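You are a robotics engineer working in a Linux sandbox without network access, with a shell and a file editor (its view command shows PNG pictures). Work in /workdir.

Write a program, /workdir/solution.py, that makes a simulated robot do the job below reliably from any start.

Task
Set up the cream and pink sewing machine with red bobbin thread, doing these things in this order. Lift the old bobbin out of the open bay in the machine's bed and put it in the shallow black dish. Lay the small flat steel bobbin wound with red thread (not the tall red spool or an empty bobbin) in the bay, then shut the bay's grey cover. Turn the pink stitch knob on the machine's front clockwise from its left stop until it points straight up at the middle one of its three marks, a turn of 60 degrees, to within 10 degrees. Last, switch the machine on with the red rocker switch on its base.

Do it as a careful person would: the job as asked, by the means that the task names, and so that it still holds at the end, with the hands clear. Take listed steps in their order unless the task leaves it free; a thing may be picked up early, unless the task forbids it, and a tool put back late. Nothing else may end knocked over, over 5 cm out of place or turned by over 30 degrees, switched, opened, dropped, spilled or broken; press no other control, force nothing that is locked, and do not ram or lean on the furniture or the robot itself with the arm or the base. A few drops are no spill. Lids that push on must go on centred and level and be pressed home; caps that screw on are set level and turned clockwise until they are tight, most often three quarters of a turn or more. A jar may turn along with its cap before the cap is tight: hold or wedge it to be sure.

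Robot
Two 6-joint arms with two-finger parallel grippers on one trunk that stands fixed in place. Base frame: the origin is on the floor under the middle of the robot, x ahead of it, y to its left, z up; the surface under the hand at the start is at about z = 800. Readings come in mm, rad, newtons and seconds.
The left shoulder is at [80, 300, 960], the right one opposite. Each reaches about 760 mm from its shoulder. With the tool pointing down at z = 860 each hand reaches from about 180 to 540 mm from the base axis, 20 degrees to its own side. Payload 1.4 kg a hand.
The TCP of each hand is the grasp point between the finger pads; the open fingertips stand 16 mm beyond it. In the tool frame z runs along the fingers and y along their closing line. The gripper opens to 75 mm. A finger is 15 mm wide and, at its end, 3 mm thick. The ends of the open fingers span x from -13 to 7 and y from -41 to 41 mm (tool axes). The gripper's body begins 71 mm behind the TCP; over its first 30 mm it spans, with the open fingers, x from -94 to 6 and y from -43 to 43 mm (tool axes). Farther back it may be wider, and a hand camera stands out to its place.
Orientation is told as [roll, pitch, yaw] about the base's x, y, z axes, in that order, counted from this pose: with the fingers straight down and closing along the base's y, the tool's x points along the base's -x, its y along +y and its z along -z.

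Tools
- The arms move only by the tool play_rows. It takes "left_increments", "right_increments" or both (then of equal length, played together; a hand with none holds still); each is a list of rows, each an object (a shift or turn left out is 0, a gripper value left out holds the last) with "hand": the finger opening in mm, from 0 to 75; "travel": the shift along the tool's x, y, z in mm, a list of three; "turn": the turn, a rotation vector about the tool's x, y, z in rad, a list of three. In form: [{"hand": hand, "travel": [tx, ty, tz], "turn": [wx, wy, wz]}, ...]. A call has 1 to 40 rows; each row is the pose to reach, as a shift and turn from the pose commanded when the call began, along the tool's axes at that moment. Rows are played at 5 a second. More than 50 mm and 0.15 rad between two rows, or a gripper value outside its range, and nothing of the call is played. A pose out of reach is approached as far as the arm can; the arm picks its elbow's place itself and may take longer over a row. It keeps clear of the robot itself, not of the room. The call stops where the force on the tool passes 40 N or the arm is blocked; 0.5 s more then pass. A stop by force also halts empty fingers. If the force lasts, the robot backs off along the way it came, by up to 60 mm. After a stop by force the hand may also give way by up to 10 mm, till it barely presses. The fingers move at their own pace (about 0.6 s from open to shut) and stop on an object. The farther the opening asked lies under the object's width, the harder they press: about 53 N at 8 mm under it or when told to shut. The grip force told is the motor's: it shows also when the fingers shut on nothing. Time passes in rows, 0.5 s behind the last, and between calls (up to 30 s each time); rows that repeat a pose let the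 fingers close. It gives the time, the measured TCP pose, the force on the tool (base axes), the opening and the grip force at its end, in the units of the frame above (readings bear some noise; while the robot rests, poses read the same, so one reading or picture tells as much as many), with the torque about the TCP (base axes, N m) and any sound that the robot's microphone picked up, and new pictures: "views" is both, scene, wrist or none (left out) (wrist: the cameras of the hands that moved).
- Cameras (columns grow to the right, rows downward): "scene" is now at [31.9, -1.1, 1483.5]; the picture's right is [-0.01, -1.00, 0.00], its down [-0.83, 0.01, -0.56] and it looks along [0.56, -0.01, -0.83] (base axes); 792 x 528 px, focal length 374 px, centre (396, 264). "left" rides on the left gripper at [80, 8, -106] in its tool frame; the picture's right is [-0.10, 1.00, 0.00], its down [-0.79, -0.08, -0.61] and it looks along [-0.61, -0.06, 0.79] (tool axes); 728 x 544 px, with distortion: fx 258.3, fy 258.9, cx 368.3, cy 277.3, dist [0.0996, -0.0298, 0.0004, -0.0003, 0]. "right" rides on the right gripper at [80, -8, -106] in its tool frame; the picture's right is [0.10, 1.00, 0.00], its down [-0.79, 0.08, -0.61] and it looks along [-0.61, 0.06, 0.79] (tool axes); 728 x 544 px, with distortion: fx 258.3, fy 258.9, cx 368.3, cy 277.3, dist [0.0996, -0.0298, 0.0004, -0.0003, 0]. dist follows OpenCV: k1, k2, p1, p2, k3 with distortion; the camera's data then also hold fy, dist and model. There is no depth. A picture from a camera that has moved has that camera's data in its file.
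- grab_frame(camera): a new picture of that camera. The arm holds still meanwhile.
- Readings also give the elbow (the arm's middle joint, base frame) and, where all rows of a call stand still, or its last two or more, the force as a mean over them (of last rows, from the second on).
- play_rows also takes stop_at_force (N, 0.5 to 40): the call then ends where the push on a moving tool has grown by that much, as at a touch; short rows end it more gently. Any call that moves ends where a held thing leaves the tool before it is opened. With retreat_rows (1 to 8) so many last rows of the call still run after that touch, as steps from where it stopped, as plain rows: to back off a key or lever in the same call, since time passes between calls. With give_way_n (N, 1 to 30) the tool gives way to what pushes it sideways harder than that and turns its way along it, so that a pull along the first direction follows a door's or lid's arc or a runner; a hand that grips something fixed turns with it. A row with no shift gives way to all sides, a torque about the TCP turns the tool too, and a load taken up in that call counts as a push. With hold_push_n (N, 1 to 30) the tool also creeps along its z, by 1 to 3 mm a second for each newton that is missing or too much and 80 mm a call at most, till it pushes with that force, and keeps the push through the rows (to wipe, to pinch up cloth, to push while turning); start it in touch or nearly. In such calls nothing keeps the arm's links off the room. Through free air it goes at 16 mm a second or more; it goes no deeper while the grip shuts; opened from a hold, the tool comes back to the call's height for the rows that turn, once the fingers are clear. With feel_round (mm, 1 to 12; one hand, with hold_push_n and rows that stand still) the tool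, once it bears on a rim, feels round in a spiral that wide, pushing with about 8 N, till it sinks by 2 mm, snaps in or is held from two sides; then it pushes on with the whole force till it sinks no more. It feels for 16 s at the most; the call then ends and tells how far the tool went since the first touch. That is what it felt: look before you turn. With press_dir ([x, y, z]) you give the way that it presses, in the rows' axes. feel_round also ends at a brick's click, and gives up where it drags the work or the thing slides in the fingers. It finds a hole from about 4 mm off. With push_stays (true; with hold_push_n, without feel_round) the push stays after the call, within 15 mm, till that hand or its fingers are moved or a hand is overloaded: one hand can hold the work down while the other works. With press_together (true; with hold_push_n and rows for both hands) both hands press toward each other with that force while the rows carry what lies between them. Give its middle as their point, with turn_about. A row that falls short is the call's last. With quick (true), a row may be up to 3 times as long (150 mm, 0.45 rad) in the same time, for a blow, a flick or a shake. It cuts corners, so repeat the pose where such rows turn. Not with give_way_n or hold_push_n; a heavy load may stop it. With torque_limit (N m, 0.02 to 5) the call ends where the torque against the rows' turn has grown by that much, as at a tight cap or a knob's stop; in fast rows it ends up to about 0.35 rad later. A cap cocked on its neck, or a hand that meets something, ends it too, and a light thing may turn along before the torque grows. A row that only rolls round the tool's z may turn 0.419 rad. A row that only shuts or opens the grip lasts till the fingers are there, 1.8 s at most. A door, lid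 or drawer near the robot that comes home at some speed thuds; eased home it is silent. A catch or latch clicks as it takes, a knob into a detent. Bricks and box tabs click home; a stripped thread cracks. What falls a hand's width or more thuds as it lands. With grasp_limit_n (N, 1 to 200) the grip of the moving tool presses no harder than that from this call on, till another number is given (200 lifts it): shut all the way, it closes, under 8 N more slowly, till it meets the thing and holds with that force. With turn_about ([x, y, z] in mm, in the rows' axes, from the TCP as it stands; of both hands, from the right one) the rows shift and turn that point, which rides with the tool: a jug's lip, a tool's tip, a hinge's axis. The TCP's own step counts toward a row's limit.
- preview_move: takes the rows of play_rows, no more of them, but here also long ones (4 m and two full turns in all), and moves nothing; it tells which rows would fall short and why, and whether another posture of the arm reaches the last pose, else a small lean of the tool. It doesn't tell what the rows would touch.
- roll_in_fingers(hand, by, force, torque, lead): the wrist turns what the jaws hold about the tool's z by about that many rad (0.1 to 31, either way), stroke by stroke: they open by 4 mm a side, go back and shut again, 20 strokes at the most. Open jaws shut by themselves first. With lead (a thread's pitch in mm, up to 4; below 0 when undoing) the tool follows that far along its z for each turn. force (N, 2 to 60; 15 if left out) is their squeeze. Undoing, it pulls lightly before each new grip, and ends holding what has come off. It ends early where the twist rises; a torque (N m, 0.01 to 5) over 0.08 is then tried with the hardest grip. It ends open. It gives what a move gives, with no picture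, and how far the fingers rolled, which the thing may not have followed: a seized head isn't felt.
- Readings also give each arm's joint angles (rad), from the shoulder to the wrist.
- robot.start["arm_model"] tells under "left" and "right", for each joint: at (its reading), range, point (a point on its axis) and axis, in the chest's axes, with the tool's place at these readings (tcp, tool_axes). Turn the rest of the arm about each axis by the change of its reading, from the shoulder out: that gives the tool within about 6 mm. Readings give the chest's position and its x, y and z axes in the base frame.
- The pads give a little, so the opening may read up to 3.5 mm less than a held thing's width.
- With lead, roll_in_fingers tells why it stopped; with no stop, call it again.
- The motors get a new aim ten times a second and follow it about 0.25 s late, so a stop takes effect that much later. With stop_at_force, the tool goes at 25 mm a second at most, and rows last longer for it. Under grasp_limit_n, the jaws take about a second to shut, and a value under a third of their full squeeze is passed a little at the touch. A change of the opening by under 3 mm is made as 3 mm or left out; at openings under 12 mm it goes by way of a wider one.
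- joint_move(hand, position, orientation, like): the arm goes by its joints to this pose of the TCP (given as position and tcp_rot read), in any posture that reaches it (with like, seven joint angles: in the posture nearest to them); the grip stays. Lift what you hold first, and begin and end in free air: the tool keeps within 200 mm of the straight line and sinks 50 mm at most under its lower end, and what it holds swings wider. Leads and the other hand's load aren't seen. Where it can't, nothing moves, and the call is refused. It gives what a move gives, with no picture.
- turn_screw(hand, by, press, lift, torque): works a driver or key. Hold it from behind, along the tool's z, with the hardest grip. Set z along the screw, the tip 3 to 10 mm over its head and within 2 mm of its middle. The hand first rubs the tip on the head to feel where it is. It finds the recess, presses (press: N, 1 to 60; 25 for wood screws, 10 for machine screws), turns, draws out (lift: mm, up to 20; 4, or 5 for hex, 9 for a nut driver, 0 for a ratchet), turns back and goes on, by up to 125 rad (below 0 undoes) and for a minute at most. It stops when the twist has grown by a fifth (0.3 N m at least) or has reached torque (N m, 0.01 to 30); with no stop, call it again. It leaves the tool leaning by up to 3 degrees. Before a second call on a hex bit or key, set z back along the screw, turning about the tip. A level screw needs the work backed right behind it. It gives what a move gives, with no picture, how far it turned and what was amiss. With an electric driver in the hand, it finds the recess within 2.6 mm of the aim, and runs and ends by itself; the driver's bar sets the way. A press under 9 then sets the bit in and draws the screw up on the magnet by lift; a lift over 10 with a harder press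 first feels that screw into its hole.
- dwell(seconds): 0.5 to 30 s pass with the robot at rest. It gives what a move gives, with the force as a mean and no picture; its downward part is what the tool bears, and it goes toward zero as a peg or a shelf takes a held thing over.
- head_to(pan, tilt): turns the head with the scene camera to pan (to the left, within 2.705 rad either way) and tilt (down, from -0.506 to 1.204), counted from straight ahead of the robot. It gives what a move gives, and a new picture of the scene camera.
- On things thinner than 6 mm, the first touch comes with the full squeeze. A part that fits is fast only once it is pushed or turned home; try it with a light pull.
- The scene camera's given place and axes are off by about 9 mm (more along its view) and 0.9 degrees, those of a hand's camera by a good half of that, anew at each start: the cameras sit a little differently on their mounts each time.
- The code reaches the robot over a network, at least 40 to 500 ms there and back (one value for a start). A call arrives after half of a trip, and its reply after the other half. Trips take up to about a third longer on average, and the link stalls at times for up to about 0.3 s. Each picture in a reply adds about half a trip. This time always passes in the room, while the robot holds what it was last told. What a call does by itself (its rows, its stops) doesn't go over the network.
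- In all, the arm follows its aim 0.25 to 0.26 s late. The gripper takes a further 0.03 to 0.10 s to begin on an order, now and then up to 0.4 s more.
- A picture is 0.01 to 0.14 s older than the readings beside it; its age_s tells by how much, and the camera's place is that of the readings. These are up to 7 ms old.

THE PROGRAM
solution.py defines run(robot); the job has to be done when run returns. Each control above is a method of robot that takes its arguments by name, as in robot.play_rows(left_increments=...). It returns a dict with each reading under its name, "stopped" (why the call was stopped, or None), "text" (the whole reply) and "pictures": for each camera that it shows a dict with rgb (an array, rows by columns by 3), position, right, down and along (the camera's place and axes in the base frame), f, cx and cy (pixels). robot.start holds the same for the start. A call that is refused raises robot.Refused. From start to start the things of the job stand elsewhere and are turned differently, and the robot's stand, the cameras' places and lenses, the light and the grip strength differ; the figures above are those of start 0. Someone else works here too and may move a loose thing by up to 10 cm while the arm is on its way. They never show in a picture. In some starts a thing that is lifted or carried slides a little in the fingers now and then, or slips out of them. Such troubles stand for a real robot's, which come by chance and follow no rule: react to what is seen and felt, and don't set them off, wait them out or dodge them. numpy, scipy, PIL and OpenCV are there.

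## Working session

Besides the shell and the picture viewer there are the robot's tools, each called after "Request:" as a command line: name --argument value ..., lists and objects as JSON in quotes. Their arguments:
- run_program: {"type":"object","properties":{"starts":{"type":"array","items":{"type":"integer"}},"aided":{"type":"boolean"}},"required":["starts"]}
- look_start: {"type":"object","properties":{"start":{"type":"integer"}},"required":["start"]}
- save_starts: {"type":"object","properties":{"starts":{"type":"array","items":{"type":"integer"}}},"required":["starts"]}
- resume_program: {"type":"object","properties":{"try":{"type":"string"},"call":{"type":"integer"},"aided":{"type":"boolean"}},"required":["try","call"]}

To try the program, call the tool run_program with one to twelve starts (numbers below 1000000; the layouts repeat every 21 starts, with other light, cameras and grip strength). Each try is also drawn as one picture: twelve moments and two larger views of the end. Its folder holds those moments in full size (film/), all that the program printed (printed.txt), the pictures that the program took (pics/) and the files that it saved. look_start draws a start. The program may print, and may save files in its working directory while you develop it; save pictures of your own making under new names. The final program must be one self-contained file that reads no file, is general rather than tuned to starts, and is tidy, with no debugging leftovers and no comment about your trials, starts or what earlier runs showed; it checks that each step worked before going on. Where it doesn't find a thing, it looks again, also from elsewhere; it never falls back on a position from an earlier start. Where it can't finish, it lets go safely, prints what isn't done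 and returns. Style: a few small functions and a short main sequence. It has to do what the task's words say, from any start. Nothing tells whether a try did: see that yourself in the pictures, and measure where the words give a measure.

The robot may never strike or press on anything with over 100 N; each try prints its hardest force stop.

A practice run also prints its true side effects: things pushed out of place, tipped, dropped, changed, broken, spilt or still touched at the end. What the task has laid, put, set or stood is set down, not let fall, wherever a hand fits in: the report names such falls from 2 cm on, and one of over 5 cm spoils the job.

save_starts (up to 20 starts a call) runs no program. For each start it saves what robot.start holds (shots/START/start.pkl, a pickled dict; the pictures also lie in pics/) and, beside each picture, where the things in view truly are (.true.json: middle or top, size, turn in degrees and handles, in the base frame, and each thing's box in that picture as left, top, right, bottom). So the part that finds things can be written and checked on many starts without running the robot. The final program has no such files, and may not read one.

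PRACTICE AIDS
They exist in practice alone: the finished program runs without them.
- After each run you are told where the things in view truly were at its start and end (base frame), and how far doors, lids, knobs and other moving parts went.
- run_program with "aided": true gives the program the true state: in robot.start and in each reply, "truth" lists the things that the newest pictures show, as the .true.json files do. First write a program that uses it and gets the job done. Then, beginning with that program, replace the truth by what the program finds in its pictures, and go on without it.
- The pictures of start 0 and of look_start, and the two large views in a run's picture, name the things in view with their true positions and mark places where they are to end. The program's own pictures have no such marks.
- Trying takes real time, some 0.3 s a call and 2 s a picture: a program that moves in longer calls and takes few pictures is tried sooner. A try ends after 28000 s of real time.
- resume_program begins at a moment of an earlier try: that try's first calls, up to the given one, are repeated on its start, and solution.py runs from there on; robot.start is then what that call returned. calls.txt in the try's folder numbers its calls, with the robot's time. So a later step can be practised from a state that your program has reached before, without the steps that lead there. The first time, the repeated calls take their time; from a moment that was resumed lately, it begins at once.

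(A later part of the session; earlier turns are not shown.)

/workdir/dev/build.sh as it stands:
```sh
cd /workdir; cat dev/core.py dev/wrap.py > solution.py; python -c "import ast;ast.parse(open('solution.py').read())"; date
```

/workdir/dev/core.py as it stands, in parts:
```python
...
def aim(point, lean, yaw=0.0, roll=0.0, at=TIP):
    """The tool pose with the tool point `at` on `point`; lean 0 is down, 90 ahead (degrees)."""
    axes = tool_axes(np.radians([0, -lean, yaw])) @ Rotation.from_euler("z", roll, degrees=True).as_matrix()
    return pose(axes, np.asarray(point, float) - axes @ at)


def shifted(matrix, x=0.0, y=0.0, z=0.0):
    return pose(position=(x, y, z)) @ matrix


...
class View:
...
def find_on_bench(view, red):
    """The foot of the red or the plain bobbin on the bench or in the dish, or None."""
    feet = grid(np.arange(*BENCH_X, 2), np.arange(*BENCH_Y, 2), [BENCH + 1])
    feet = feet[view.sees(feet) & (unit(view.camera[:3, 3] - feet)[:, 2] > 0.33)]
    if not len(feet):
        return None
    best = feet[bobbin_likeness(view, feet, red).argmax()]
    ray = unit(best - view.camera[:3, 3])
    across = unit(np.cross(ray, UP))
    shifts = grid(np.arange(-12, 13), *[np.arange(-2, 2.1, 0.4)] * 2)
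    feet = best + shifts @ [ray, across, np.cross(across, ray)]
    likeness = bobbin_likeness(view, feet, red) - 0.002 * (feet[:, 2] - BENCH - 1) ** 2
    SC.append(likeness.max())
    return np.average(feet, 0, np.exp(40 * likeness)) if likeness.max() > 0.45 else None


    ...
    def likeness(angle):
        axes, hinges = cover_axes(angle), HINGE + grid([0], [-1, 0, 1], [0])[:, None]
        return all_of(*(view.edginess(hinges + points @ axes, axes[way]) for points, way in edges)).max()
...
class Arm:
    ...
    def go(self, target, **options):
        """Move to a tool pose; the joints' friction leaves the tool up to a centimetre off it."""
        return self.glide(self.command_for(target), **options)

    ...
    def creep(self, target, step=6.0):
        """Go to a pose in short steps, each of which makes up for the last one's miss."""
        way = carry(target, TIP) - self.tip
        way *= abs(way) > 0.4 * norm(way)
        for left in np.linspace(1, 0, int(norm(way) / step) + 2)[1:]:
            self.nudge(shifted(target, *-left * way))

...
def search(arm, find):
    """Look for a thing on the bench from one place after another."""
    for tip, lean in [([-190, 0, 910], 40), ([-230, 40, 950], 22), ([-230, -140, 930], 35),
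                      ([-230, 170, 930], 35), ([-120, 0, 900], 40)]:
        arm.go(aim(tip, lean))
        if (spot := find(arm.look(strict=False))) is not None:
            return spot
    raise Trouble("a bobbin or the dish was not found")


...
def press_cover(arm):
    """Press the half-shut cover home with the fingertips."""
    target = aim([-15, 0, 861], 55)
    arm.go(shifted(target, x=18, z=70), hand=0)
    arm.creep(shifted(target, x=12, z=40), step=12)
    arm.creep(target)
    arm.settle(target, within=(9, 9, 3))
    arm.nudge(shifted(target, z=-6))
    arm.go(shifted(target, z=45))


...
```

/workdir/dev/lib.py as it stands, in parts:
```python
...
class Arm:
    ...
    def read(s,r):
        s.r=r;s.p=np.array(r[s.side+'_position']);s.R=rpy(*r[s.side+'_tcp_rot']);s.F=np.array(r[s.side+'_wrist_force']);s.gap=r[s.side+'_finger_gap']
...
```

```bash
cd /workdir/dev; python - <<'E'
s=open('core.py').read()
def rep(a,b):
    global s
    assert s.count(a)==1,(a,s.count(a))
    s=s.replace(a,b)
rep("if likeness.max() > 0.45 else None","if likeness.max() > (0.3 if red else 0.47) else None")
rep('''    for tip, lean in [([-190, 0, 910], 40), ([-230, 40, 950], 22), ([-230, -140, 930], 35),
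                      ([-230, 170, 930], 35), ([-120, 0, 900], 40)]:
        arm.go(aim(tip, lean))''','''    for x, y, lean, yaw in [(-190, 0, 40, 0), (-240, 70, 25, -45), (-240, -100, 25, -45),
                            (-150, -170, 40, -20), (-240, 240, 25, -45), (-150, 150, 40, 0)]:
        arm.go(aim([x, y, 900], lean, yaw))''')
open('core.py','w').write(s)
E
sh build.sh; sed -n '/== fit_red/,$p' ../runs/010_start2/trace.txt | sed 's/fit\[.*red/red/' | cut -c1-120
```

```text
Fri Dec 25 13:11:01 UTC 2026
== fit_red_bobbin
45 l 70.8 tip [-198.3 -173.5 891.5] lag [-1 0 -2] F [2 -2 2] g 44.5
46 l 74.0 tip [-190.4 0.4 907.4] lag [0 0 3] F [2 -3 1] g 44.5
47 l LOOK 0.92 tip [-190.6 -0.1 910.1] moved [-0.2 -0.5 2.8] red[415, -86, 806]t0 cover=100.0 dial=0.0
> find_on_bench [-126.5 -75.3 799.3] 0.55
> pose_over [-126.5 -75.3 799.3] att [-38. 0.]
49 l 78.2 tip [-127. -76.7 869. ] lag [1 1 -5] F [-3 5 -1] g 44.5
50 l LOOK 0.88 tip [-128.6 -77.7 867.8] moved [-1.6 -1. -1.3] red[415, -86, 806]t0 cover=100.0 dial=0.0
> find_on_bench [-127.2 -76. 799.7] 0.60
51 l 81.4 tip [-128. -76.9 833.9] lag [1 2 -9] F [-1 0 2] g 44.5
52 l LOOK 0.79 tip [-127.1 -76.3 832.8] moved [0.8 0.6 -1.1] red[415, -86, 806]t0 cover=100.0 dial=0.0
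> find_on_bench [-125.6 -76. 797.6] 0.65
53 l 84.3 tip [-124.3 -75.5 823.3] lag [-1 2 -9] F [0 -1 2] g 44.5
54 l 85.7 tip [-124.7 -75.8 819.2] lag [-2 2 -9] F [0 -1 2] g 44.5
55 l 87.1 tip [-125.3 -75.9 813.2] lag [-2 2 -9] F [0 -1 1] g 44.5
56 l 88.5 tip [-125.7 -75.1 806.9] lag [-2 1 -7] F [-1 1 2] g 44.5
57 l 89.9 tip [-126.3 -75.7 803.8] lag [-1 1 -8] F [-1 1 1] g 44.5
58 l 91.3 tip [-125.3 -76.5 798.8] lag [-2 1 -8] F [-1 1 1] g 44.5
59 l 94.0 tip [-124.9 -76.8 798.3] lag [-2 2 -7] F [-1 3 2] g 19.5
60 l 96.0 tip [-132.7 -73.4 839.9] lag [-1 -3 8] F [0 0 -2] g 19.5
> pose_over [0. 0. 843.] att [-38. 0.]
62 l 98.7 tip [-71.4 0.8 862.1] lag [1 -1 6] F [2 -2 0] g 19.5
> pose_over [1. 0. 844.5] att [-38. 0.]
64 l 100.5 tip [-44.8 -0.1 898.3] lag [1 0 -6] F [-4 2 -2] g 19.5
65 l LOOK 0.76 tip [-46.8 -3.2 900.7] moved [-2. -3.1 2.4] red[491, -13, 906]t1 cover=100.0 dial=0.0
66 l 103.6 tip [0.7 -0.4 880.2] lag [1 0 -6] F [-7 5 -1] g 19.5
67 l LOOK 0.65 tip [0.6 -1.4 879.9] moved [-0.1 -1. -0.2] red[539, -12, 885]t0 cover=100.0 dial=0.0
68 l 106.2 tip [0.9 -1.6 876.3] lag [1 2 -8] F [0 -2 2] g 19.5
69 l 107.6 tip [-0.5 0. 867.4] lag [2 2 -1] F [3 -3 0] g 19.5
70 l 109.0 tip [0.1 0.4 867.6] lag [3 2 6] F [4 -4 0] g 19.5
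71 l LOOK 0.74 tip [-0. 0.6 866.2] moved [-0.1 0.1 -1.4] red[538, -10, 872]t1 cover=100.0 dial=0.0
72 l 111.6 tip [0.9 0.1 870.5] lag [3 1 10] F [4 -4 -1] g 19.5
73 l 113.0 tip [1. 0.4 867.4] lag [3 1 8] F [5 -4 1] g 19.5
74 l 114.4 tip [3.1 -0.6 867.5] lag [1 1 1] F [4 -2 1] g 19.5
75 l 115.8 tip [1. 0.9 856.1] lag [1 0 -1] F [2 -2 1] g 19.5
76 l 117.2 tip [1.2 -0.4 853.8] lag [1 1 -5] F [1 0 0] g 19.5
77 l 118.5 tip [2.6 -0.7 848.4] lag [0 2 -8] F [-1 0 1] g 19.5
78 l 119.9 tip [1. 0.5 843.3] lag [0 1 -7] F [-3 1 0] g 19.5
79 l 121.3 tip [1. 0.6 843.2] lag [0 1 -7] F [-3 1 1] g 33.5
80 l 122.7 tip [-0.5 2. 843.1] lag [1 0 -1] F [-5 3 -1] g 33.5
81 l 124.1 tip [1.3 0.5 853.7] lag [1 0 0] F [-6 3 -1] g 33.5
82 l 125.5 tip [0.1 1.4 856.4] lag [2 -1 4] F [-3 2 -2] g 33.5
83 l 126.9 tip [0.8 1. 860. ] lag [2 -1 10] F [-1 0 -2] g 33.5
84 l 128.3 tip [2.3 0.3 872.6] lag [0 -1 10] F [9 -8 1] g 33.5
85 l 129.7 tip [1.7 -0.7 877.8] lag [-1 1 10] F [4 -2 -1] g 33.5
86 l 131.7 tip [-70.1 0.8 880.6] lag [0 -1 6] F [5 -4 0] g 33.5
> pose_over [0. 0. 843.] att [-38. 0.]
88 l 134.0 tip [-32.7 0.3 947.2] lag [3 0 -4] F [-5 4 -3] g 33.5
89 l LOOK 0.70 tip [-32.3 0.3 949. ] moved [0.4 -0. 1.8] red[539, -9, 849]t0 cover=100.0 dial=0.0
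> find_in_bay [-0.5 1. 843. ] 0.73
== shut_cover
90 l 137.1 tip [-50.5 0.8 940.6] lag [0 -1 4] F [4 -4 2] g 50.5
91 l LOOK 0.77 tip [-49.9 3.6 938. ] moved [0.6 2.8 -2.7] red[539, -9, 849]t0 cover=100.0 dial=0.0
> cover_angle 100 0.45
92 l 140.5 tip [0.1 -3. 915.6] lag [1 3 -8] F [-2 1 1] g 33.5
93 l LOOK 0.84 tip [-1.9 -5.1 910.7] moved [-2. -2.1 -4.8] red[539, -9, 849]t0 cover=100.0 dial=0.0
94 l 143.0 tip [9.9 0.9 901.5] lag [5 2 -1] F [-4 4 0] g 33.5
95 l 144.4 tip [15.4 -2. 912.4] lag [3 4 -5] F [-4 4 0] g 33.5
96 l 145.8 tip [16.1 0.6 911.1] lag [1 3 -8] F [-1 1 2] g 33.5
97 l 147.2 tip [15.2 0.6 909.2] lag [0 3 -9] F [0 0 1] g 33.5
98 l LOOK 0.84 tip [14.5 -0.9 909.1] moved [-0.7 -1.5 -0.1] red[539, -9, 849]t0 cover=100.0 dial=0.0
99 l 150.0 tip [14.3 -0.1 907.5] lag [0 2 -7] F [0 -1 2] g 68.5
100 l 151.4 tip [16.8 2.1 903.9] lag [3 0 -3] F [-6 3 2] g 68.5
101 l 152.8 tip [26.4 -1.3 909.1] lag [1 1 -4] F [-4 4 1] g 68.5
102 l 154.4 tip [30.5 -0.6 907.8] lag [1 2 -4] F [-5 3 0] g 68.5
103 l 155.8 tip [36.2 0.3 908.2] lag [1 2 -4] F [-5 3 0] g 68.5
104 l 159.1 tip [36.2 0.8 908.1] lag [1 1 -4] F [0 1 1] g 39.9
105 l 160.4 tip [34.4 -1.5 908.6] lag [-5 3 -4] F [5 -3 1] g 39.9
106 l 161.8 tip [22.6 -2.2 909.7] lag [-6 5 -4] F [7 -4 0] g 39.9
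107 l 163.2 tip [14.4 -2.3 909.2] lag [-7 7 -5] F [5 -4 0] g 39.8
108 l 164.6 tip [5.4 -1.9 907. ] lag [-7 8 -6] F [6 -4 0] g 39.9
109 l 166.0 tip [-0.6 -1.4 904.5] lag [-7 9 -7] F [3 -2 0] g 39.9
110 l 167.4 tip [-6.5 -1.6 901.5] lag [-8 11 -10] F [6 -3 1] g 40.0
111 l 168.8 tip [-13.5 -1.5 896.5] lag [-7 12 -12] F [2 -2 1] g 39.9
112 l 170.2 tip [-15.9 -1. 893.8] lag [-9 13 -18] F [4 -3 2] g 39.8
113 l 171.6 tip [-21.1 -0.8 887.4] lag [-10 15 -23] F [2 -3 2] g 39.8
114 l 173.2 tip [-20.7 -0.9 888.3] lag [0 0 -1] F [-3 1 0] g 39.8
115 l 174.5 tip [-21.6 -0.5 887.5] lag [0 0 0] F [-2 0 -2] g 67.8
116 l 176.1 tip [-53.3 -0.8 891.8] lag [-3 0 6] F [3 -3 -1] g 67.8
117 l 178.1 tip [-50.2 0. 948.9] lag [1 0 -4] F [-4 2 -1] g 49.8
118 l LOOK 0.83 tip [-47.8 1.2 953.7] moved [2.3 1.2 4.8] red[539, -9, 849]t0 cover=37.5 dial=0.0
> cover_angle 39 0.33
119 l 181.2 tip [1. -3.3 937.5] lag [2 3 -6] F [-2 2 0] g 0.0
120 l 182.6 tip [-2.8 0.5 925.2] lag [2 3 -3] F [0 0 1] g 0.0
121 l 183.9 tip [-2. -0.2 924. ] lag [1 3 -8] F [-1 0 2] g 0.0
122 l 185.3 tip [-2.7 1.5 908.8] lag [1 2 -7] F [-1 0 1] g 0.0
123 l 186.7 tip [-2.3 0.8 901.7] lag [0 1 -7] F [-1 0 1] g 0.0
124 l 188.1 tip [-14.9 4.5 880.4] lag [-1 -3 8] F [4 -3 0] g 0.0
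125 l 189.6 tip [-14.9 -1.6 891. ] lag [-1 -2 7] F [3 -4 2] g 0.0
126 l 191.0 tip [-16. -0.9 888.1] lag [0 -1 3] F [3 -1 0] g 0.0
127 l 192.3 tip [-14.5 -0.6 886.9] lag [0 0 -5] F [-4 2 0] g 0.0
128 l 193.7 tip [-13.8 -1.1 874.8] lag [-1 1 -7] F [-2 1 2] g 0.0
129 l 195.1 tip [-14.8 0.1 866.5] lag [-1 1 -7] F [-1 0 2] g 0.0
130 l 196.5 tip [-12.8 -1.4 864.7] lag [-3 2 -10] F [1 -1 2] g 0.0 heard: thud
131 l 197.9 tip [-12.2 -2.3 864.6] lag [-6 4 -14] F [2 -2 3] g 0.0
132 l 199.3 tip [-13.7 -0.8 864.2] lag [-7 5 -17] F [-1 3 1] g 0.0
133 l 200.7 tip [-13.6 -1.3 864.2] lag [-9 7 -20] F [2 -1 2] g 0.0
134 l 202.0 tip [-12.4 -1.3 864. ] lag [-11 8 -22] F [2 -2 4] g 0.0
135 l 203.4 tip [-11.4 -2.5 863.5] lag [-15 10 -30] F [-1 1 4] g 0.0
136 l 205.4 tip [-15.3 1.3 898.1] lag [0 -1 8] F [3 -3 -1] g 0.0
137 l 207.2 tip [-48.8 3.6 935.6] lag [-1 -3 9] F [1 0 -2] g 49.7
138 l LOOK 0.79 tip [-47.7 5.7 934.4] moved [1.1 2.1 -1.1] red[539, -9, 849]t0 cover=-0.0 dial=0.0
> cover_angle 0 0.46
139 l 210.1 tip [-69.9 3.2 939.3] lag [-2 -1 4] F [5 -4 0] g 49.7
140 l 214.3 tip [-196. 248. 953.2] lag [-4 2 -3] F [2 -2 1] g 49.7
== turn_knob
141 r 218.1 tip [-134.4 -201.7 976. ] lag [4 2 4] F [-1 -2 -1] g 30.5
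142 r LOOK 0.97 tip [-130.5 -201.4 974.1] moved [3.9 0.3 -1.9] red[539, -9, 849]t0 cover=-0.0 dial=0.0
143 r 221.8 tip [-36.1 -152.2 983.4] lag [1 2 0] F [-2 0 1] g 56.6
144 r LOOK 0.90 tip [-35.7 -153.4 980.9] moved [0.4 -1.2 -2.5] red[539, -9, 849]t0 cover=-0.0 dial=0.0
> knob_angle -57
145 r 226.6 tip [-13. -157.7 985. ] lag [1 2 1] F [-3 -3 2] g 30.5
146 r LOOK 0.79 tip [-11.3 -156.4 987. ] moved [1.8 1.3 2. ] red[539, -9, 849]t0 cover=-0.0 dial=0.0
147 r 229.2 tip [-3.1 -154.4 987. ] lag [2 1 0] F [-2 -1 1] g 30.5
148 r 230.6 tip [-2.4 -156.2 986.8] lag [3 1 0] F [-3 -1 2] g 30.5
149 r LOOK 0.81 tip [-2.9 -153.9 986.9] moved [-0.5 2.3 0. ] red[539, -9, 849]t0 cover=-0.0 dial=0.0
150 r 233.2 tip [-1.8 -155.9 987. ] lag [2 1 -1] F [-4 -1 2] g 30.5
151 r 234.6 tip [3.5 -154.6 985.7] lag [2 0 0] F [-4 -2 2] g 30.5
152 r 236.0 tip [7.4 -155.8 987.9] lag [2 0 -2] F [-2 -2 1] g 30.5
153 r 237.3 tip [12.6 -155.8 983.3] lag [2 0 1] F [-4 -1 0] g 30.5
154 r 238.7 tip [16.8 -155.8 988. ] lag [2 0 -1] F [-3 -1 1] g 30.5
155 r 241.5 tip [17.3 -155.4 986.7] lag [1 0 1] F [-3 -1 1] g 6.9
156 r 245.1 tip [18.1 -152. 987.3] lag [1 0 -2] F [-2 0 1] g 7.0 heard: click
157 r 246.5 tip [18.6 -151. 986.7] lag [0 -1 -2] F [0 1 1] g 55.9
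158 r 247.9 tip [15.5 -151. 981.3] lag [-2 0 0] F [2 1 0] g 55.9
159 r 249.3 tip [10.3 -151. 979.8] lag [-3 0 4] F [4 2 -3] g 55.9
160 r 250.8 tip [5. -149.3 984.3] lag [-3 0 3] F [3 0 -1] g 55.9
161 r 252.1 tip [-1.2 -150.4 979.9] lag [-2 0 6] F [3 1 -1] g 55.9
162 r 253.7 tip [-33.3 -150.6 979.4] lag [-2 0 4] F [3 1 -2] g 55.9
163 r LOOK 0.92 tip [-34.7 -150.7 974.9] moved [-1.4 -0.1 -4.5] red[539, -9, 849]t0 cover=-0.0 dial=59.4
> knob_angle 2
== switch_on
164 r 258.1 tip [-104.1 -180.9 887.9] lag [1 0 -1] F [-4 0 -2] g 0.0
165 r LOOK 0.97 tip [-101.1 -178.8 892.1] moved [3. 2.1 4.2] red[539, -9, 849]t0 cover=-0.0 dial=59.4
166 r 261.3 tip [-70.3 -181.8 826.7] lag [2 1 0] F [-3 -1 0] g 0.0
167 r LOOK 0.87 tip [-70.2 -182.3 826.4] moved [0. -0.4 -0.2] red[539, -9, 849]t0 cover=-0.0 dial=59.4
168 r 263.9 tip [-57.5 -180.4 824.9] lag [3 1 2] F [-3 0 1] g 0.0
169 r LOOK 0.88 tip [-57.2 -180.5 824.2] moved [0.3 -0.1 -0.6] red[539, -9, 849]t0 cover=-0.0 dial=59.4
170 r 266.5 tip [-54.6 -178.9 827.1] lag [1 0 2] F [-1 -1 -1] g 0.0
171 r 267.9 tip [-50.2 -180.4 831. ] lag [0 0 -3] F [-4 -1 1] g 0.0
172 r 269.3 tip [-47.7 -179.7 825.4] lag [1 -1 -1] F [-4 -1 0] g 0.0
173 r 270.7 tip [-45.8 -181.1 826.1] lag [6 0 2] F [-5 1 0] g 0.0
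174 r 272.1 tip [-45.5 -181.5 826.2] lag [10 1 6] F [-3 0 0] g 0.0
175 r 273.4 tip [-41.9 -181. 828.8] lag [11 2 7] F [-3 0 1] g 0.0 heard: click
176 r 275.2 tip [-73. -181.4 830.2] lag [0 1 4] F [4 0 -1] g 0.0
177 r 277.6 tip [-129.9 -248.5 886.9] lag [-3 -2 0] F [3 1 0] g 0.0
178 r LOOK 0.94 tip [-130.9 -248.1 887.8] moved [-1. 0.4 0.8] red[539, -9, 849]t0 cover=-0.0 dial=59.5
> display_lit True 1.00
179 r 281.6 tip [-200.4 -330. 945.6] lag [0 0 4] F [0 1 -1] g 0.0
```

```bash
cd /workdir/dev; python - <<'E'
s=open('core.py').read()
def rep(a,b):
    global s
    assert s.count(a)==1,(a,s.count(a))
    s=s.replace(a,b)
rep('''    target = aim([-15, 0, 861], 55)
    arm.go(shifted(target, x=18, z=70), hand=0)
    arm.creep(shifted(target, x=12, z=40), step=12)
    arm.creep(target)
''','''    target = aim([-8, 0, 862], 55)
    arm.go(shifted(target, z=62), hand=0)
    arm.creep(target, step=7)
''')
open('core.py','w').write(s)
E
sh build.sh
```

```text
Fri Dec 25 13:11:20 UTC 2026
```

Request:
run_program --starts '[17,8,15,4]' --aided true

```text
start 17: the program ran to its end; ended at 278 s after 162 calls; force stops 0; side effects: none; picture: runs/011_start17/film.png
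truly, at the start (base frame, mm): fitted bobbin middle [540.0, 40.0, 849.0], turned 90.0 degrees; coin dish top [340.0, -130.0, 804.0], turned 90.0 degrees; red bobbin middle [269.0, 30.0, 806.0], turned 106.0 degrees; bobbin bay top [540.0, 40.0, 843.0], turned -90.0 degrees; bobbin cover middle [569.0, 40.0, 896.0], turned to 100.0 degrees (shut 0.0, open 100.0); stitch dial middle [563.0, -110.0, 990.0], turned to 0.0 degrees (shut 0.0, open 120.0); sewing machine power switch middle [512.0, -140.0, 829.0], turned to -12.0 degrees (shut -12.0, open 12.0); denim pocket middle [361.0, 382.0, 801.0], its own corners [[435.0, 324.0, 801.0], [418.0, 451.0, 801.0], [290.0, 439.0, 801.0], [308.0, 312.0, 801.0]], 100% lying open; red thread spool middle [505.0, -240.0, 827.0], turned -90.0 degrees; worn knee panel middle [352.0, 203.0, 801.0], its own corners [[411.0, 121.0, 801.0], [431.0, 258.0, 801.0], [296.0, 282.0, 801.0], [276.0, 146.0, 801.0]], 100% lying open; empty bobbin middle [515.0, -360.0, 806.0], turned -90.0 degrees; coin dish middle [340.0, -130.0, 807.0], turned 90.0 degrees; pin cushion middle [341.0, -501.0, 819.0]; sewing bench upper left drawer middle [415.0, -405.0, 689.0], slid to 0.0 (shut 0.0, open 328.0); sewing bench upper far left drawer middle [415.0, 185.0, 689.0], slid to 0.0 (shut 0.0, open 328.0); presser foot lever middle [572.0, 192.0, 1000.0], turned to 0.2 degrees (shut 0.0, open 50.0)
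truly, at the end (base frame, mm): fitted bobbin middle [340.0, -129.0, 810.0], turned 89.0 degrees; coin dish top [340.0, -130.0, 804.0], turned 90.0 degrees; red bobbin middle [536.0, 41.0, 849.0], turned 112.0 degrees; bobbin bay top [540.0, 40.0, 843.0], turned -90.0 degrees; bobbin cover middle [569.0, 40.0, 896.0], turned to 100.0 degrees (shut 0.0, open 100.0); stitch dial middle [563.0, -110.0, 990.0], turned to 0.0 degrees (shut 0.0, open 120.0); sewing machine power switch middle [512.0, -140.0, 829.0], turned to -12.0 degrees (shut -12.0, open 12.0); pin cushion middle [341.0, -501.0, 819.0]; worn knee panel middle [352.0, 203.0, 801.0], its own corners [[411.0, 121.0, 801.0], [431.0, 258.0, 801.0], [296.0, 282.0, 801.0], [276.0, 146.0, 801.0]], 100% lying open; denim pocket middle [361.0, 382.0, 801.0], its own corners [[435.0, 324.0, 801.0], [418.0, 451.0, 801.0], [290.0, 439.0, 801.0], [308.0, 312.0, 801.0]], 100% lying open; empty bobbin middle [515.0, -400.0, 806.0], turned -90.0 degrees; empty bobbin middle [515.0, -360.0, 806.0], turned -90.0 degrees; stock ribbon reel middle [445.0, -600.0, 812.0], turned -90.0 degrees; sewing bench upper left drawer middle [415.0, -405.0, 689.0], slid to 0.0 (shut 0.0, open 328.0); presser foot lever middle [572.0, 192.0, 1000.0], turned to 0.2 degrees (shut 0.0, open 50.0); red thread spool middle [505.0, -240.0, 827.0], turned -90.0 degrees
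truly, parts that move: bobbin cover turns from 0 (shut) to 100 (open) degrees: 100 at the start, 100 to 100 on the way, 100 at the end; stitch dial turns from 0 (shut) to 120 (open) degrees: 0 at the start, 0 to 0 on the way, 0 at the end; sewing machine power switch turns from -12 (shut) to 12 (open) degrees: -12 at the start, -12 to -12 on the way, -12 at the end; sewing bench upper left drawer slides from 0 (shut) to 328 (open) mm: 0 at the start, 0 to 0 on the way, 0 at the end; sewing bench upper far left drawer slides from 0 (shut) to 328 (open) mm: 0 at the start, 0 to 0 on the way, 0 at the end; presser foot lever turns from 0 (shut) to 50 (open) degrees: 0.2 at the start, 0.2 to 0.2 on the way, 0.2 at the end; sewing machine sew key slides from 0 (shut) to 3 (open) mm: -0 at the start, -0 to -0 on the way, -0 at the end; sewing machine needle bar slides from 0 (shut) to 12 (open) mm: -0 at the start, -0 to -0 on the way, -0 at the end
Trying again: the red bobbin does not lie in the bay
Trying again: a bobbin or the dish was not found
Trying again: a bobbin or the dish was not found
Trying again: a bobbin or the dish was not found
Trying again: a bobbin or the dish was not found
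Stopped because a bobbin or the dish was not found. Not done: lay the red bobbin in the bay, shut the cover, turn the stitch knob, switch on.

start 8: the program ran to its end; ended at 242 s after 180 calls; force stops 0; side effects: none; picture: runs/011_start8/film.png
truly, at the start (base frame, mm): fitted bobbin middle [590.0, 190.0, 849.0], turned 90.0 degrees; coin dish top [390.0, 20.0, 804.0], turned 90.0 degrees; red bobbin middle [361.0, 221.0, 806.0], turned 114.0 degrees; bobbin bay top [590.0, 190.0, 843.0], turned -90.0 degrees; bobbin cover middle [619.0, 190.0, 896.0], turned to 100.0 degrees (shut 0.0, open 100.0); stitch dial middle [613.0, 40.0, 990.0], turned to 0.0 degrees (shut 0.0, open 120.0); sewing machine power switch middle [562.0, 10.0, 829.0], turned to -12.0 degrees (shut -12.0, open 12.0); pin cushion middle [391.0, -351.0, 819.0]; worn knee panel middle [402.0, 353.0, 801.0], its own corners [[461.0, 271.0, 801.0], [481.0, 408.0, 801.0], [346.0, 432.0, 801.0], [326.0, 296.0, 801.0]], 100% lying open; empty bobbin middle [565.0, -250.0, 806.0], turned -90.0 degrees; stock ribbon reel middle [495.0, -450.0, 812.0], turned -90.0 degrees; empty bobbin middle [565.0, -210.0, 806.0], turned -90.0 degrees; sewing bench upper left drawer middle [465.0, -255.0, 689.0], slid to 0.0 (shut 0.0, open 328.0); sewing bench upper far left drawer middle [465.0, 335.0, 689.0], slid to 0.0 (shut 0.0, open 328.0); denim pocket middle [411.0, 532.0, 801.0], its own corners [[485.0, 474.0, 801.0], [468.0, 601.0, 801.0], [340.0, 589.0, 801.0], [358.0, 462.0, 801.0]], 100% lying open; sewing machine sew key middle [627.0, 292.0, 990.0], slid to -0.0 (shut 0.0, open 3.0)
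truly, at the end (base frame, mm): fitted bobbin middle [389.0, 18.0, 810.0], turned 90.0 degrees; coin dish top [390.0, 20.0, 804.0], turned 90.0 degrees; bobbin bay top [590.0, 190.0, 843.0], turned -90.0 degrees; bobbin cover middle [578.0, 190.0, 863.0], turned to -0.0 degrees (shut 0.0, open 100.0); stitch dial middle [613.0, 40.0, 990.0], turned to 58.4 degrees (shut 0.0, open 120.0); sewing machine power switch middle [562.0, 10.0, 831.0], turned to 11.9 degrees (shut -12.0, open 12.0); denim pocket middle [411.0, 532.0, 801.0], its own corners [[485.0, 474.0, 801.0], [468.0, 601.0, 801.0], [340.0, 589.0, 801.0], [358.0, 462.0, 801.0]], 100% lying open; worn knee panel middle [402.0, 353.0, 801.0], its own corners [[461.0, 271.0, 801.0], [481.0, 408.0, 801.0], [346.0, 432.0, 801.0], [326.0, 296.0, 801.0]], 100% lying open; red thread spool middle [555.0, -90.0, 827.0], turned -90.0 degrees; coin dish middle [390.0, 20.0, 807.0], turned 90.0 degrees; empty bobbin middle [565.0, -210.0, 806.0], turned -90.0 degrees; pin cushion middle [391.0, -351.0, 819.0]; presser foot lever middle [622.0, 342.0, 999.0], turned to 0.7 degrees (shut 0.0, open 50.0); empty bobbin middle [565.0, -250.0, 806.0], turned -90.0 degrees; sewing machine sew key middle [627.0, 292.0, 990.0], slid to -0.0 (shut 0.0, open 3.0); sewing bench upper far left drawer middle [465.0, 335.0, 689.0], slid to 0.0 (shut 0.0, open 328.0)
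truly, parts that move: bobbin cover turns from 0 (shut) to 100 (open) degrees: 100 at the start, -0 to 100 on the way, -0 at the end; stitch dial turns from 0 (shut) to 120 (open) degrees: 0 at the start, 0 to 58.4 on the way, 58.4 at the end; sewing machine power switch turns from -12 (shut) to 12 (open) degrees: -12 at the start, -12 to 12 on the way, 11.9 at the end; sewing bench upper left drawer slides from 0 (shut) to 328 (open) mm: 0 at the start, 0 to 0 on the way, 0 at the end; sewing bench upper far left drawer slides from 0 (shut) to 328 (open) mm: 0 at the start, 0 to 0 on the way, 0 at the end; sewing machine sew key slides from 0 (shut) to 3 (open) mm: -0 at the start, -0 to -0 on the way, -0 at the end; presser foot lever turns from 0 (shut) to 50 (open) degrees: 0.2 at the start, 0.2 to 0.7 on the way, 0.7 at the end; presser foot slides from -1 (shut) to 19 (open) mm: 0.1 at the start, 0.1 to 0.2 on the way, 0.2 at the end

start 15: the program ran to its end; ended at 294 s after 175 calls; force stops 0; side effects: none; picture: runs/011_start15/film.png
truly, at the start (base frame, mm): fitted bobbin middle [590.0, 90.0, 849.0], turned 90.0 degrees; coin dish top [390.0, -80.0, 804.0], turned 90.0 degrees; red bobbin middle [534.0, 118.0, 806.0], turned -21.0 degrees; bobbin bay top [590.0, 90.0, 843.0], turned -90.0 degrees; bobbin cover middle [619.0, 90.0, 896.0], turned to 100.0 degrees (shut 0.0, open 100.0); stitch dial middle [613.0, -60.0, 990.0], turned to 0.0 degrees (shut 0.0, open 120.0); sewing machine power switch middle [562.0, -90.0, 829.0], turned to -12.0 degrees (shut -12.0, open 12.0); worn knee panel middle [402.0, 253.0, 801.0], its own corners [[461.0, 171.0, 801.0], [481.0, 308.0, 801.0], [346.0, 332.0, 801.0], [326.0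, 196.0, 801.0]], 100% lying open; denim pocket middle [411.0, 432.0, 801.0], its own corners [[485.0, 374.0, 801.0], [468.0, 501.0, 801.0], [340.0, 489.0, 801.0], [358.0, 362.0, 801.0]], 100% lying open; pin cushion middle [391.0, -451.0, 819.0]; empty bobbin middle [565.0, -310.0, 806.0], turned -90.0 degrees; empty bobbin middle [565.0, -350.0, 806.0], turned -90.0 degrees; red thread spool middle [555.0, -190.0, 827.0], turned -90.0 degrees; sewing bench upper left drawer middle [465.0, -355.0, 689.0], slid to 0.0 (shut 0.0, open 328.0); sewing bench upper far left drawer middle [465.0, 235.0, 689.0], slid to 0.0 (shut 0.0, open 328.0); coin dish middle [390.0, -80.0, 807.0], turned 90.0 degrees
truly, at the end (base frame, mm): fitted bobbin middle [389.0, -80.0, 810.0], turned 89.0 degrees; coin dish top [390.0, -80.0, 804.0], turned 90.0 degrees; bobbin bay top [590.0, 90.0, 843.0], turned -90.0 degrees; bobbin cover middle [578.0, 90.0, 863.0], turned to -0.0 degrees (shut 0.0, open 100.0); stitch dial middle [613.0, -60.0, 990.0], turned to 60.3 degrees (shut 0.0, open 120.0); sewing machine power switch middle [562.0, -90.0, 831.0], turned to 12.0 degrees (shut -12.0, open 12.0); worn knee panel middle [402.0, 253.0, 801.0], its own corners [[461.0, 171.0, 801.0], [481.0, 308.0, 801.0], [346.0, 332.0, 801.0], [326.0, 196.0, 801.0]], 100% lying open; denim pocket middle [411.0, 432.0, 801.0], its own corners [[485.0, 374.0, 801.0], [468.0, 501.0, 801.0], [340.0, 489.0, 801.0], [358.0, 362.0, 801.0]], 100% lying open; red thread spool middle [555.0, -190.0, 827.0], turned -90.0 degrees; coin dish middle [390.0, -80.0, 807.0], turned 90.0 degrees; empty bobbin middle [565.0, -310.0, 806.0], turned -90.0 degrees; presser foot lever middle [622.0, 242.0, 999.0], turned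 to 0.8 degrees (shut 0.0, open 50.0); pin cushion middle [391.0, -451.0, 819.0]; empty bobbin middle [565.0, -350.0, 806.0], turned -90.0 degrees; sewing machine sew key middle [627.0, 192.0, 990.0], slid to -0.0 (shut 0.0, open 3.0); sewing bench upper far left drawer middle [465.0, 235.0, 689.0], slid to 0.0 (shut 0.0, open 328.0)
truly, parts that move: bobbin cover turns from 0 (shut) to 100 (open) degrees: 100 at the start, -0 to 100 on the way, -0 at the end; stitch dial turns from 0 (shut) to 120 (open) degrees: 0 at the start, 0 to 60.3 on the way, 60.3 at the end; sewing machine power switch turns from -12 (shut) to 12 (open) degrees: -12 at the start, -12 to 12 on the way, 12 at the end; sewing bench upper left drawer slides from 0 (shut) to 328 (open) mm: 0 at the start, 0 to 0 on the way, 0 at the end; sewing bench upper far left drawer slides from 0 (shut) to 328 (open) mm: 0 at the start, 0 to 0 on the way, 0 at the end; presser foot lever turns from 0 (shut) to 50 (open) degrees: 0.2 at the start, 0.2 to 0.8 on the way, 0.8 at the end; sewing machine sew key slides from 0 (shut) to 3 (open) mm: -0 at the start, -0 to -0 on the way, -0 at the end; sewing machine needle bar slides from 0 (shut) to 12 (open) mm: -0 at the start, -0 to -0 on the way, -0 at the end

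start 4: the program ran to its end; ended at 236 s after 180 calls; force stops 0; side effects: none; picture: runs/011_start4/film.png
truly, at the start (base frame, mm): fitted bobbin middle [540.0, 40.0, 849.0], turned 90.0 degrees; coin dish top [340.0, -130.0, 804.0], turned 90.0 degrees; red bobbin middle [282.0, 89.0, 806.0], turned 137.0 degrees; bobbin bay top [540.0, 40.0, 843.0], turned -90.0 degrees; bobbin cover middle [569.0, 40.0, 896.0], turned to 100.0 degrees (shut 0.0, open 100.0); stitch dial middle [563.0, -110.0, 990.0], turned to 0.0 degrees (shut 0.0, open 120.0); sewing machine power switch middle [512.0, -140.0, 829.0], turned to -12.0 degrees (shut -12.0, open 12.0); denim pocket middle [361.0, 382.0, 801.0], its own corners [[435.0, 324.0, 801.0], [418.0, 451.0, 801.0], [290.0, 439.0, 801.0], [308.0, 312.0, 801.0]], 100% lying open; red thread spool middle [505.0, -240.0, 827.0], turned -90.0 degrees; worn knee panel middle [352.0, 203.0, 801.0], its own corners [[411.0, 121.0, 801.0], [431.0, 258.0, 801.0], [296.0, 282.0, 801.0], [276.0, 146.0, 801.0]], 100% lying open; empty bobbin middle [515.0, -360.0, 806.0], turned -90.0 degrees; coin dish middle [340.0, -130.0, 807.0], turned 90.0 degrees; pin cushion middle [341.0, -501.0, 819.0]; sewing bench upper left drawer middle [415.0, -405.0, 689.0], slid to 0.0 (shut 0.0, open 328.0); sewing bench upper far left drawer middle [415.0, 185.0, 689.0], slid to 0.0 (shut 0.0, open 328.0); presser foot lever middle [572.0, 192.0, 1000.0], turned to 0.2 degrees (shut 0.0, open 50.0)
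truly, at the end (base frame, mm): fitted bobbin middle [340.0, -133.0, 810.0], turned 69.0 degrees; coin dish top [340.0, -130.0, 804.0], turned 90.0 degrees; bobbin bay top [540.0, 40.0, 843.0], turned -90.0 degrees; bobbin cover middle [528.0, 40.0, 863.0], turned to -0.0 degrees (shut 0.0, open 100.0); stitch dial middle [563.0, -110.0, 990.0], turned to 58.9 degrees (shut 0.0, open 120.0); sewing machine power switch middle [512.0, -140.0, 831.0], turned to 12.0 degrees (shut -12.0, open 12.0); worn knee panel middle [352.0, 203.0, 801.0], its own corners [[411.0, 121.0, 801.0], [431.0, 258.0, 801.0], [296.0, 282.0, 801.0], [276.0, 146.0, 801.0]], 100% lying open; denim pocket middle [361.0, 382.0, 801.0], its own corners [[435.0, 324.0, 801.0], [418.0, 451.0, 801.0], [290.0, 439.0, 801.0], [308.0, 312.0, 801.0]], 100% lying open; red thread spool middle [505.0, -240.0, 827.0], turned -90.0 degrees; coin dish middle [340.0, -130.0, 807.0], turned 90.0 degrees; empty bobbin middle [515.0, -360.0, 806.0], turned -90.0 degrees; presser foot lever middle [572.0, 192.0, 999.0], turned to 0.7 degrees (shut 0.0, open 50.0); pin cushion middle [341.0, -501.0, 819.0]; empty bobbin middle [515.0, -400.0, 806.0], turned -90.0 degrees; sewing machine sew key middle [577.0, 142.0, 990.0], slid to -0.0 (shut 0.0, open 3.0); sewing bench upper far left drawer middle [415.0, 185.0, 689.0], slid to 0.0 (shut 0.0, open 328.0)
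truly, parts that move: bobbin cover turns from 0 (shut) to 100 (open) degrees: 100 at the start, -0 to 100 on the way, -0 at the end; stitch dial turns from 0 (shut) to 120 (open) degrees: 0 at the start, 0 to 58.9 on the way, 58.9 at the end; sewing machine power switch turns from -12 (shut) to 12 (open) degrees: -12 at the start, -12 to 12 on the way, 12 at the end; sewing bench upper left drawer slides from 0 (shut) to 328 (open) mm: 0 at the start, 0 to 0 on the way, 0 at the end; sewing bench upper far left drawer slides from 0 (shut) to 328 (open) mm: 0 at the start, 0 to 0 on the way, 0 at the end; presser foot lever turns from 0 (shut) to 50 (open) degrees: 0.2 at the start, 0.2 to 0.7 on the way, 0.7 at the end; sewing machine sew key slides from 0 (shut) to 3 (open) mm: -0 at the start, -0 to -0 on the way, -0 at the end; sewing machine needle bar slides from 0 (shut) to 12 (open) mm: -0 at the start, -0 to -0 on the way, -0 at the end
```

```bash
cd /workdir/dev; sed -n '/== fit_red/,$p' ../runs/011_start17/trace.txt | sed 's/fit\[.*red/red/' | cut -c1-120 | head -70; for r in 8 15 4; do echo; grep -E '^ *>' ../runs/011_start$r/trace.txt | grep -v pose_over | tr '\n' ' '; grep LOOK ../runs/011_start$r/trace.txt | awk '{printf "%s ",$4}'; done
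```

```text
== fit_red_bobbin
45 l 65.5 tip [-198.3 -172.1 881.2] lag [1 -1 7] F [2 -4 0] g 44.6
46 l 68.6 tip [-188.9 -0.3 896.9] lag [-1 0 3] F [2 -3 1] g 44.6
47 l LOOK 0.93 tip [-190.6 -1.3 901.4] moved [-1.7 -1. 4.5] red[269, 30, 806]t0 cover=100.0 dial=0.0
> find_on_bench None 0.05
48 l 73.0 tip [-241. 69.3 897.7] lag [1 1 2] F [1 -2 -1] g 44.6
49 l LOOK 0.92 tip [-231.8 69. 897.8] moved [9.2 -0.4 0. ] red[269, 30, 806]t0 cover=100.0 dial=0.0
> find_on_bench [-271.1 -7.9 798.5] 0.49
> pose_over [-271.1 -7.9 798.5] att [-28. 0.]
55 l 78.2 tip [-272.6 -7.2 863.7] lag [1 -1 0] F [-1 4 0] g 44.6
56 l LOOK 0.71 tip [-278.6 -10.2 864.2] moved [-6. -3. 0.5] red[269, 30, 806]t0 cover=100.0 dial=0.0
> find_on_bench [-272.1 -9. 798.3] 0.64
57 l 81.1 tip [-271.2 -10.9 831.5] lag [1 1 -3] F [0 0 2] g 44.6
58 l LOOK 0.67 tip [-272.5 -10.9 832.2] moved [-1.3 0. 0.7] red[269, 30, 806]t0 cover=100.0 dial=0.0
> find_on_bench [-272.7 -8.2 799.8] 0.76
59 l 83.7 tip [-273.1 -9.4 826.2] lag [1 2 -4] F [-1 1 1] g 44.6
60 l 84.9 tip [-272.1 -8.6 820.7] lag [1 3 -3] F [0 0 3] g 44.6
61 l 86.3 tip [-272.3 -8.2 816.8] lag [0 3 -4] F [-1 0 2] g 44.6
62 l 87.6 tip [-273.3 -7.4 810.4] lag [1 2 -3] F [0 1 1] g 44.6
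63 l 88.9 tip [-272.2 -8.2 806. ] lag [0 2 -4] F [-1 0 1] g 44.6
64 l 90.3 tip [-272.1 -7.8 801.7] lag [0 2 -4] F [-1 1 3] g 44.6
65 l 93.2 tip [-269.7 -9.3 801.3] lag [-2 3 -4] F [0 0 2] g 18.5
66 l 94.9 tip [-280.3 -6.6 847. ] lag [2 -3 4] F [0 0 -2] g 18.5
> pose_over [0. 0. 843.] att [-38. 0.]
68 l 98.4 tip [-72. -0.5 869.8] lag [2 1 -2] F [-4 3 0] g 18.2
> pose_over [1. 0. 844.5] att [-38. 0.]
70 l 100.1 tip [-45.3 -1.7 896.3] lag [2 2 -4] F [-5 3 0] g 18.2
71 l LOOK 0.69 tip [-43.8 -6.1 894.3] moved [1.5 -4.4 -2.1] red[491, 34, 899]t10 cover=100.0 dial=0.0
72 l 102.8 tip [1.6 1. 880.9] lag [1 0 -5] F [-6 2 0] g 18.2
73 l LOOK 0.80 tip [1.5 0.4 880.7] moved [-0. -0.6 -0.2] red[536, 40, 886]t9 cover=100.0 dial=0.0
74 l LOOK 0.69 tip [1.6 0.4 880.8] moved [0. -0. 0.1] red[536, 40, 886]t9 cover=100.0 dial=0.0
75 l 106.3 tip [1.7 0.2 878.5] lag [0 0 -7] F [-1 -1 1] g 18.2
76 l 107.6 tip [0.7 -0.2 869.4] lag [0 0 -6] F [-3 2 0] g 18.2
77 l 108.9 tip [0.7 -0.5 865.5] lag [0 1 -7] F [0 -1 1] g 18.2
78 l 110.2 tip [1.3 -0.5 861.9] lag [0 1 -8] F [1 0 2] g 18.2
79 l 111.5 tip [1.4 0.1 853.6] lag [0 1 -7] F [1 0 2] g 18.2
80 l 112.8 tip [0.4 0.3 850.1] lag [0 1 -8] F [0 0 2] g 18.2
81 l 114.1 tip [1. -0.2 845.2] lag [0 1 -8] F [-1 1 1] g 18.2
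82 l 115.4 tip [2.1 -0.5 844.7] lag [-1 1 -8] F [0 0 1] g 33.0
83 l 116.7 tip [0.6 0.4 843.9] lag [1 1 -1] F [-3 2 -1] g 33.0
84 l 118.0 tip [1.7 0.1 851.2] lag [1 0 3] F [-3 2 -1] g 33.0
85 l 119.3 tip [0.5 0.2 853.8] lag [2 0 11] F [4 -3 0] g 33.0
86 l 120.6 tip [3. -0.3 866.1] lag [1 0 11] F [0 0 -3] g 33.0
87 l 121.9 tip [1.9 -0.5 872.7] lag [1 0 11] F [0 -1 -2] g 33.0
88 l 123.2 tip [1.6 -0.1 877.2] lag [1 -1 12] F [1 -1 -2] g 33.0
89 l 125.1 tip [-67.7 0.4 882.1] lag [-1 -1 6] F [4 -4 0] g 33.0
> pose_over [0. 0. 843.] att [-38. 0.]
91 l 127.2 tip [-31.5 -0.1 945.3] lag [2 0 -2] F [-5 4 -2] g 33.0
92 l LOOK 0.70 tip [-31.7 -0.5 946. ] moved [-0.2 -0.4 0.7] red[536, 41, 849]t0 cover=100.0 dial=0.0
> find_in_bay None 0.34
!! TROUBLE fit_red_bobbin the red bobbin does not lie in the bay
93 l 129.9 tip [-69.5 -0.8 939.8] lag [1 1 4] F [4 -2 0] g 33.0
== fit_red_bobbin
> pose_over [0. 0. 843.] att [-38. 0.]
95 l 131.8 tip [-31.1 -0.1 945.6] lag [1 0 -3] F [-4 2 -2] g 33.0
96 l LOOK 0.74 tip [-31.5 -0.3 945.7] moved [-0.4 -0.2 0.1] red[536, 41, 849]t0 cover=100.0 dial=0.0
> find_in_bay None 0.34
97 l 134.7 tip [-32.1 -1.3 945.8] lag [2 1 -3] F [-1 1 0] g 45.2
98 l 137.5 tip [-190.7 0.9 894.5] lag [0 -1 5] F [2 -3 0] g 45.2
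99 l LOOK 0.95 tip [-188.9 4.9 895.4] moved [1.8 4. 0.8] red[536, 41, 849]t0 cover=100.0 dial=0.0
> find_on_bench None 0.12
100 l 141.9 tip [-239.6 69.8 898.2] lag [0 0 2] F [1 -2 -1] g 45.2
101 l LOOK 0.95 tip [-233. 69.5 898.9] moved [6.6 -0.4 0.8] red[536, 41, 849]t0 cover=100.0 dial=0.0
> find_on_bench None -0.25
102 l 146.1 tip [-239.5 -100.8 900.8] lag [-1 1 -1] F [-2 4 -1] g 45.2
103 l LOOK 0.83 tip [-237.2 -97.5 898.4] moved [2.3 3.2 -2.5] red[536, 41, 849]t0 cover=100.0 dial=0.0
> find_on_bench None -0.37
104 l 149.8 tip [-149.4 -171.4 903.5] lag [-1 1 -3] F [-4 9 -2] g 45.2
105 l LOOK 0.90 tip [-152.9 -176.7 898.9] moved [-3.5 -5.3 -4.5] red[536, 41, 849]t0 cover=100.0 dial=0.0
> find_on_bench None -0.40

> fit_machine [592.6 197.1 0. 0. 0. 0. ] 0.90 > find_dish [-200. -171. 804.] > find_in_bay [0. 0.5 843. ] 0.72 > find_dish [-201.5 -171. 804. ] > find_dish [-199.4 -171.9 804. ] > find_on_bench [-199. -173. 800.7] 0.71 > find_dish [-201.4 -171.3 804. ] > find_on_bench [-228.9 31.2 798.6] 0.38 > find_on_bench [-225.1 31.2 797.2] 0.47 > find_on_bench [-263.7 -31. 801.6] 0.65 > find_on_bench [-263.6 -31.1 800.8] 0.55 > find_on_bench [-263.9 -31.2 796.5] 0.69 > find_on_bench [-266. -30.4 797.1] 0.82 > find_in_bay [6. 1.5 843. ] 0.82 > cover_angle 100 0.46 > cover_angle 40 0.60 > cover_angle 0 0.50 > knob_angle -57 > knob_angle 1 > display_lit True 1.00 0.83 0.73 0.77 0.76 0.71 0.92 0.97 0.97 0.94 0.98 0.98 0.96 0.98 0.94 0.77 0.65 0.66 0.71 0.75 0.84 0.88 0.82 0.80 0.94 0.94 0.87 0.79 0.94 0.97 0.86 0.84 0.94 
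> fit_machine [576.2 86.5 0. 0. 0. 0. ] 0.91 > find_dish [-200. -172.5 804. ] > find_in_bay [-0.5 0. 843. ] 0.62 > find_dish [-200. -171. 804.] > find_dish [-198.5 -172.5 804. ] > find_on_bench [-198.8 -171.6 801.2] 0.67 > find_dish [-198.5 -172.5 804. ] > find_on_bench [-54.9 28.1 798.5] 0.83 > find_on_bench [-58.5 28.4 800.5] 0.76 > find_on_bench [-57.6 28.4 799. ] 0.83 > find_in_bay [3. 0.5 843. ] 0.75 > cover_angle 100 0.48 > cover_angle 26 0.21 > cover_angle 0 0.53 > knob_angle -58 > knob_angle 2 > display_lit True 1.00 0.88 0.71 0.73 0.67 0.75 0.88 0.96 0.99 0.90 0.82 0.79 0.72 0.72 0.81 0.73 0.76 0.83 0.75 0.77 0.68 0.94 0.93 0.83 0.82 0.93 0.97 0.95 0.90 0.94 
> fit_machine [543. 38.6 0. 0. 0. -0. ] 0.89 > find_dish [-200. -171. 804.] > find_in_bay [-0.5 -0.5 843. ] 0.67 > find_dish [-200.1 -172. 804. ] > find_dish [-198.5 -172.5 804. ] > find_on_bench [-198.3 -174.4 799.8] 0.68 > find_dish [-198.2 -171.9 804. ] > find_on_bench None 0.07 > find_on_bench [-258.1 50.9 798.5] 0.79 > find_on_bench [-261.2 48.9 798.8] 0.76 > find_on_bench [-262.2 48.5 800.5] 0.85 > find_in_bay [0.5 0.5 843. ] 0.75 > cover_angle 100 0.53 > cover_angle 29 0.33 > cover_angle 0 0.57 > knob_angle -56 > knob_angle 1 > display_lit True 1.00 0.80 0.70 0.75 0.67 0.78 0.97 0.98 0.97 0.92 0.91 0.93 0.82 0.71 0.74 0.73 0.69 0.73 0.78 0.77 0.82 0.72 0.93 0.90 0.86 0.86 0.93 0.96 0.86 0.85 0.93 
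```

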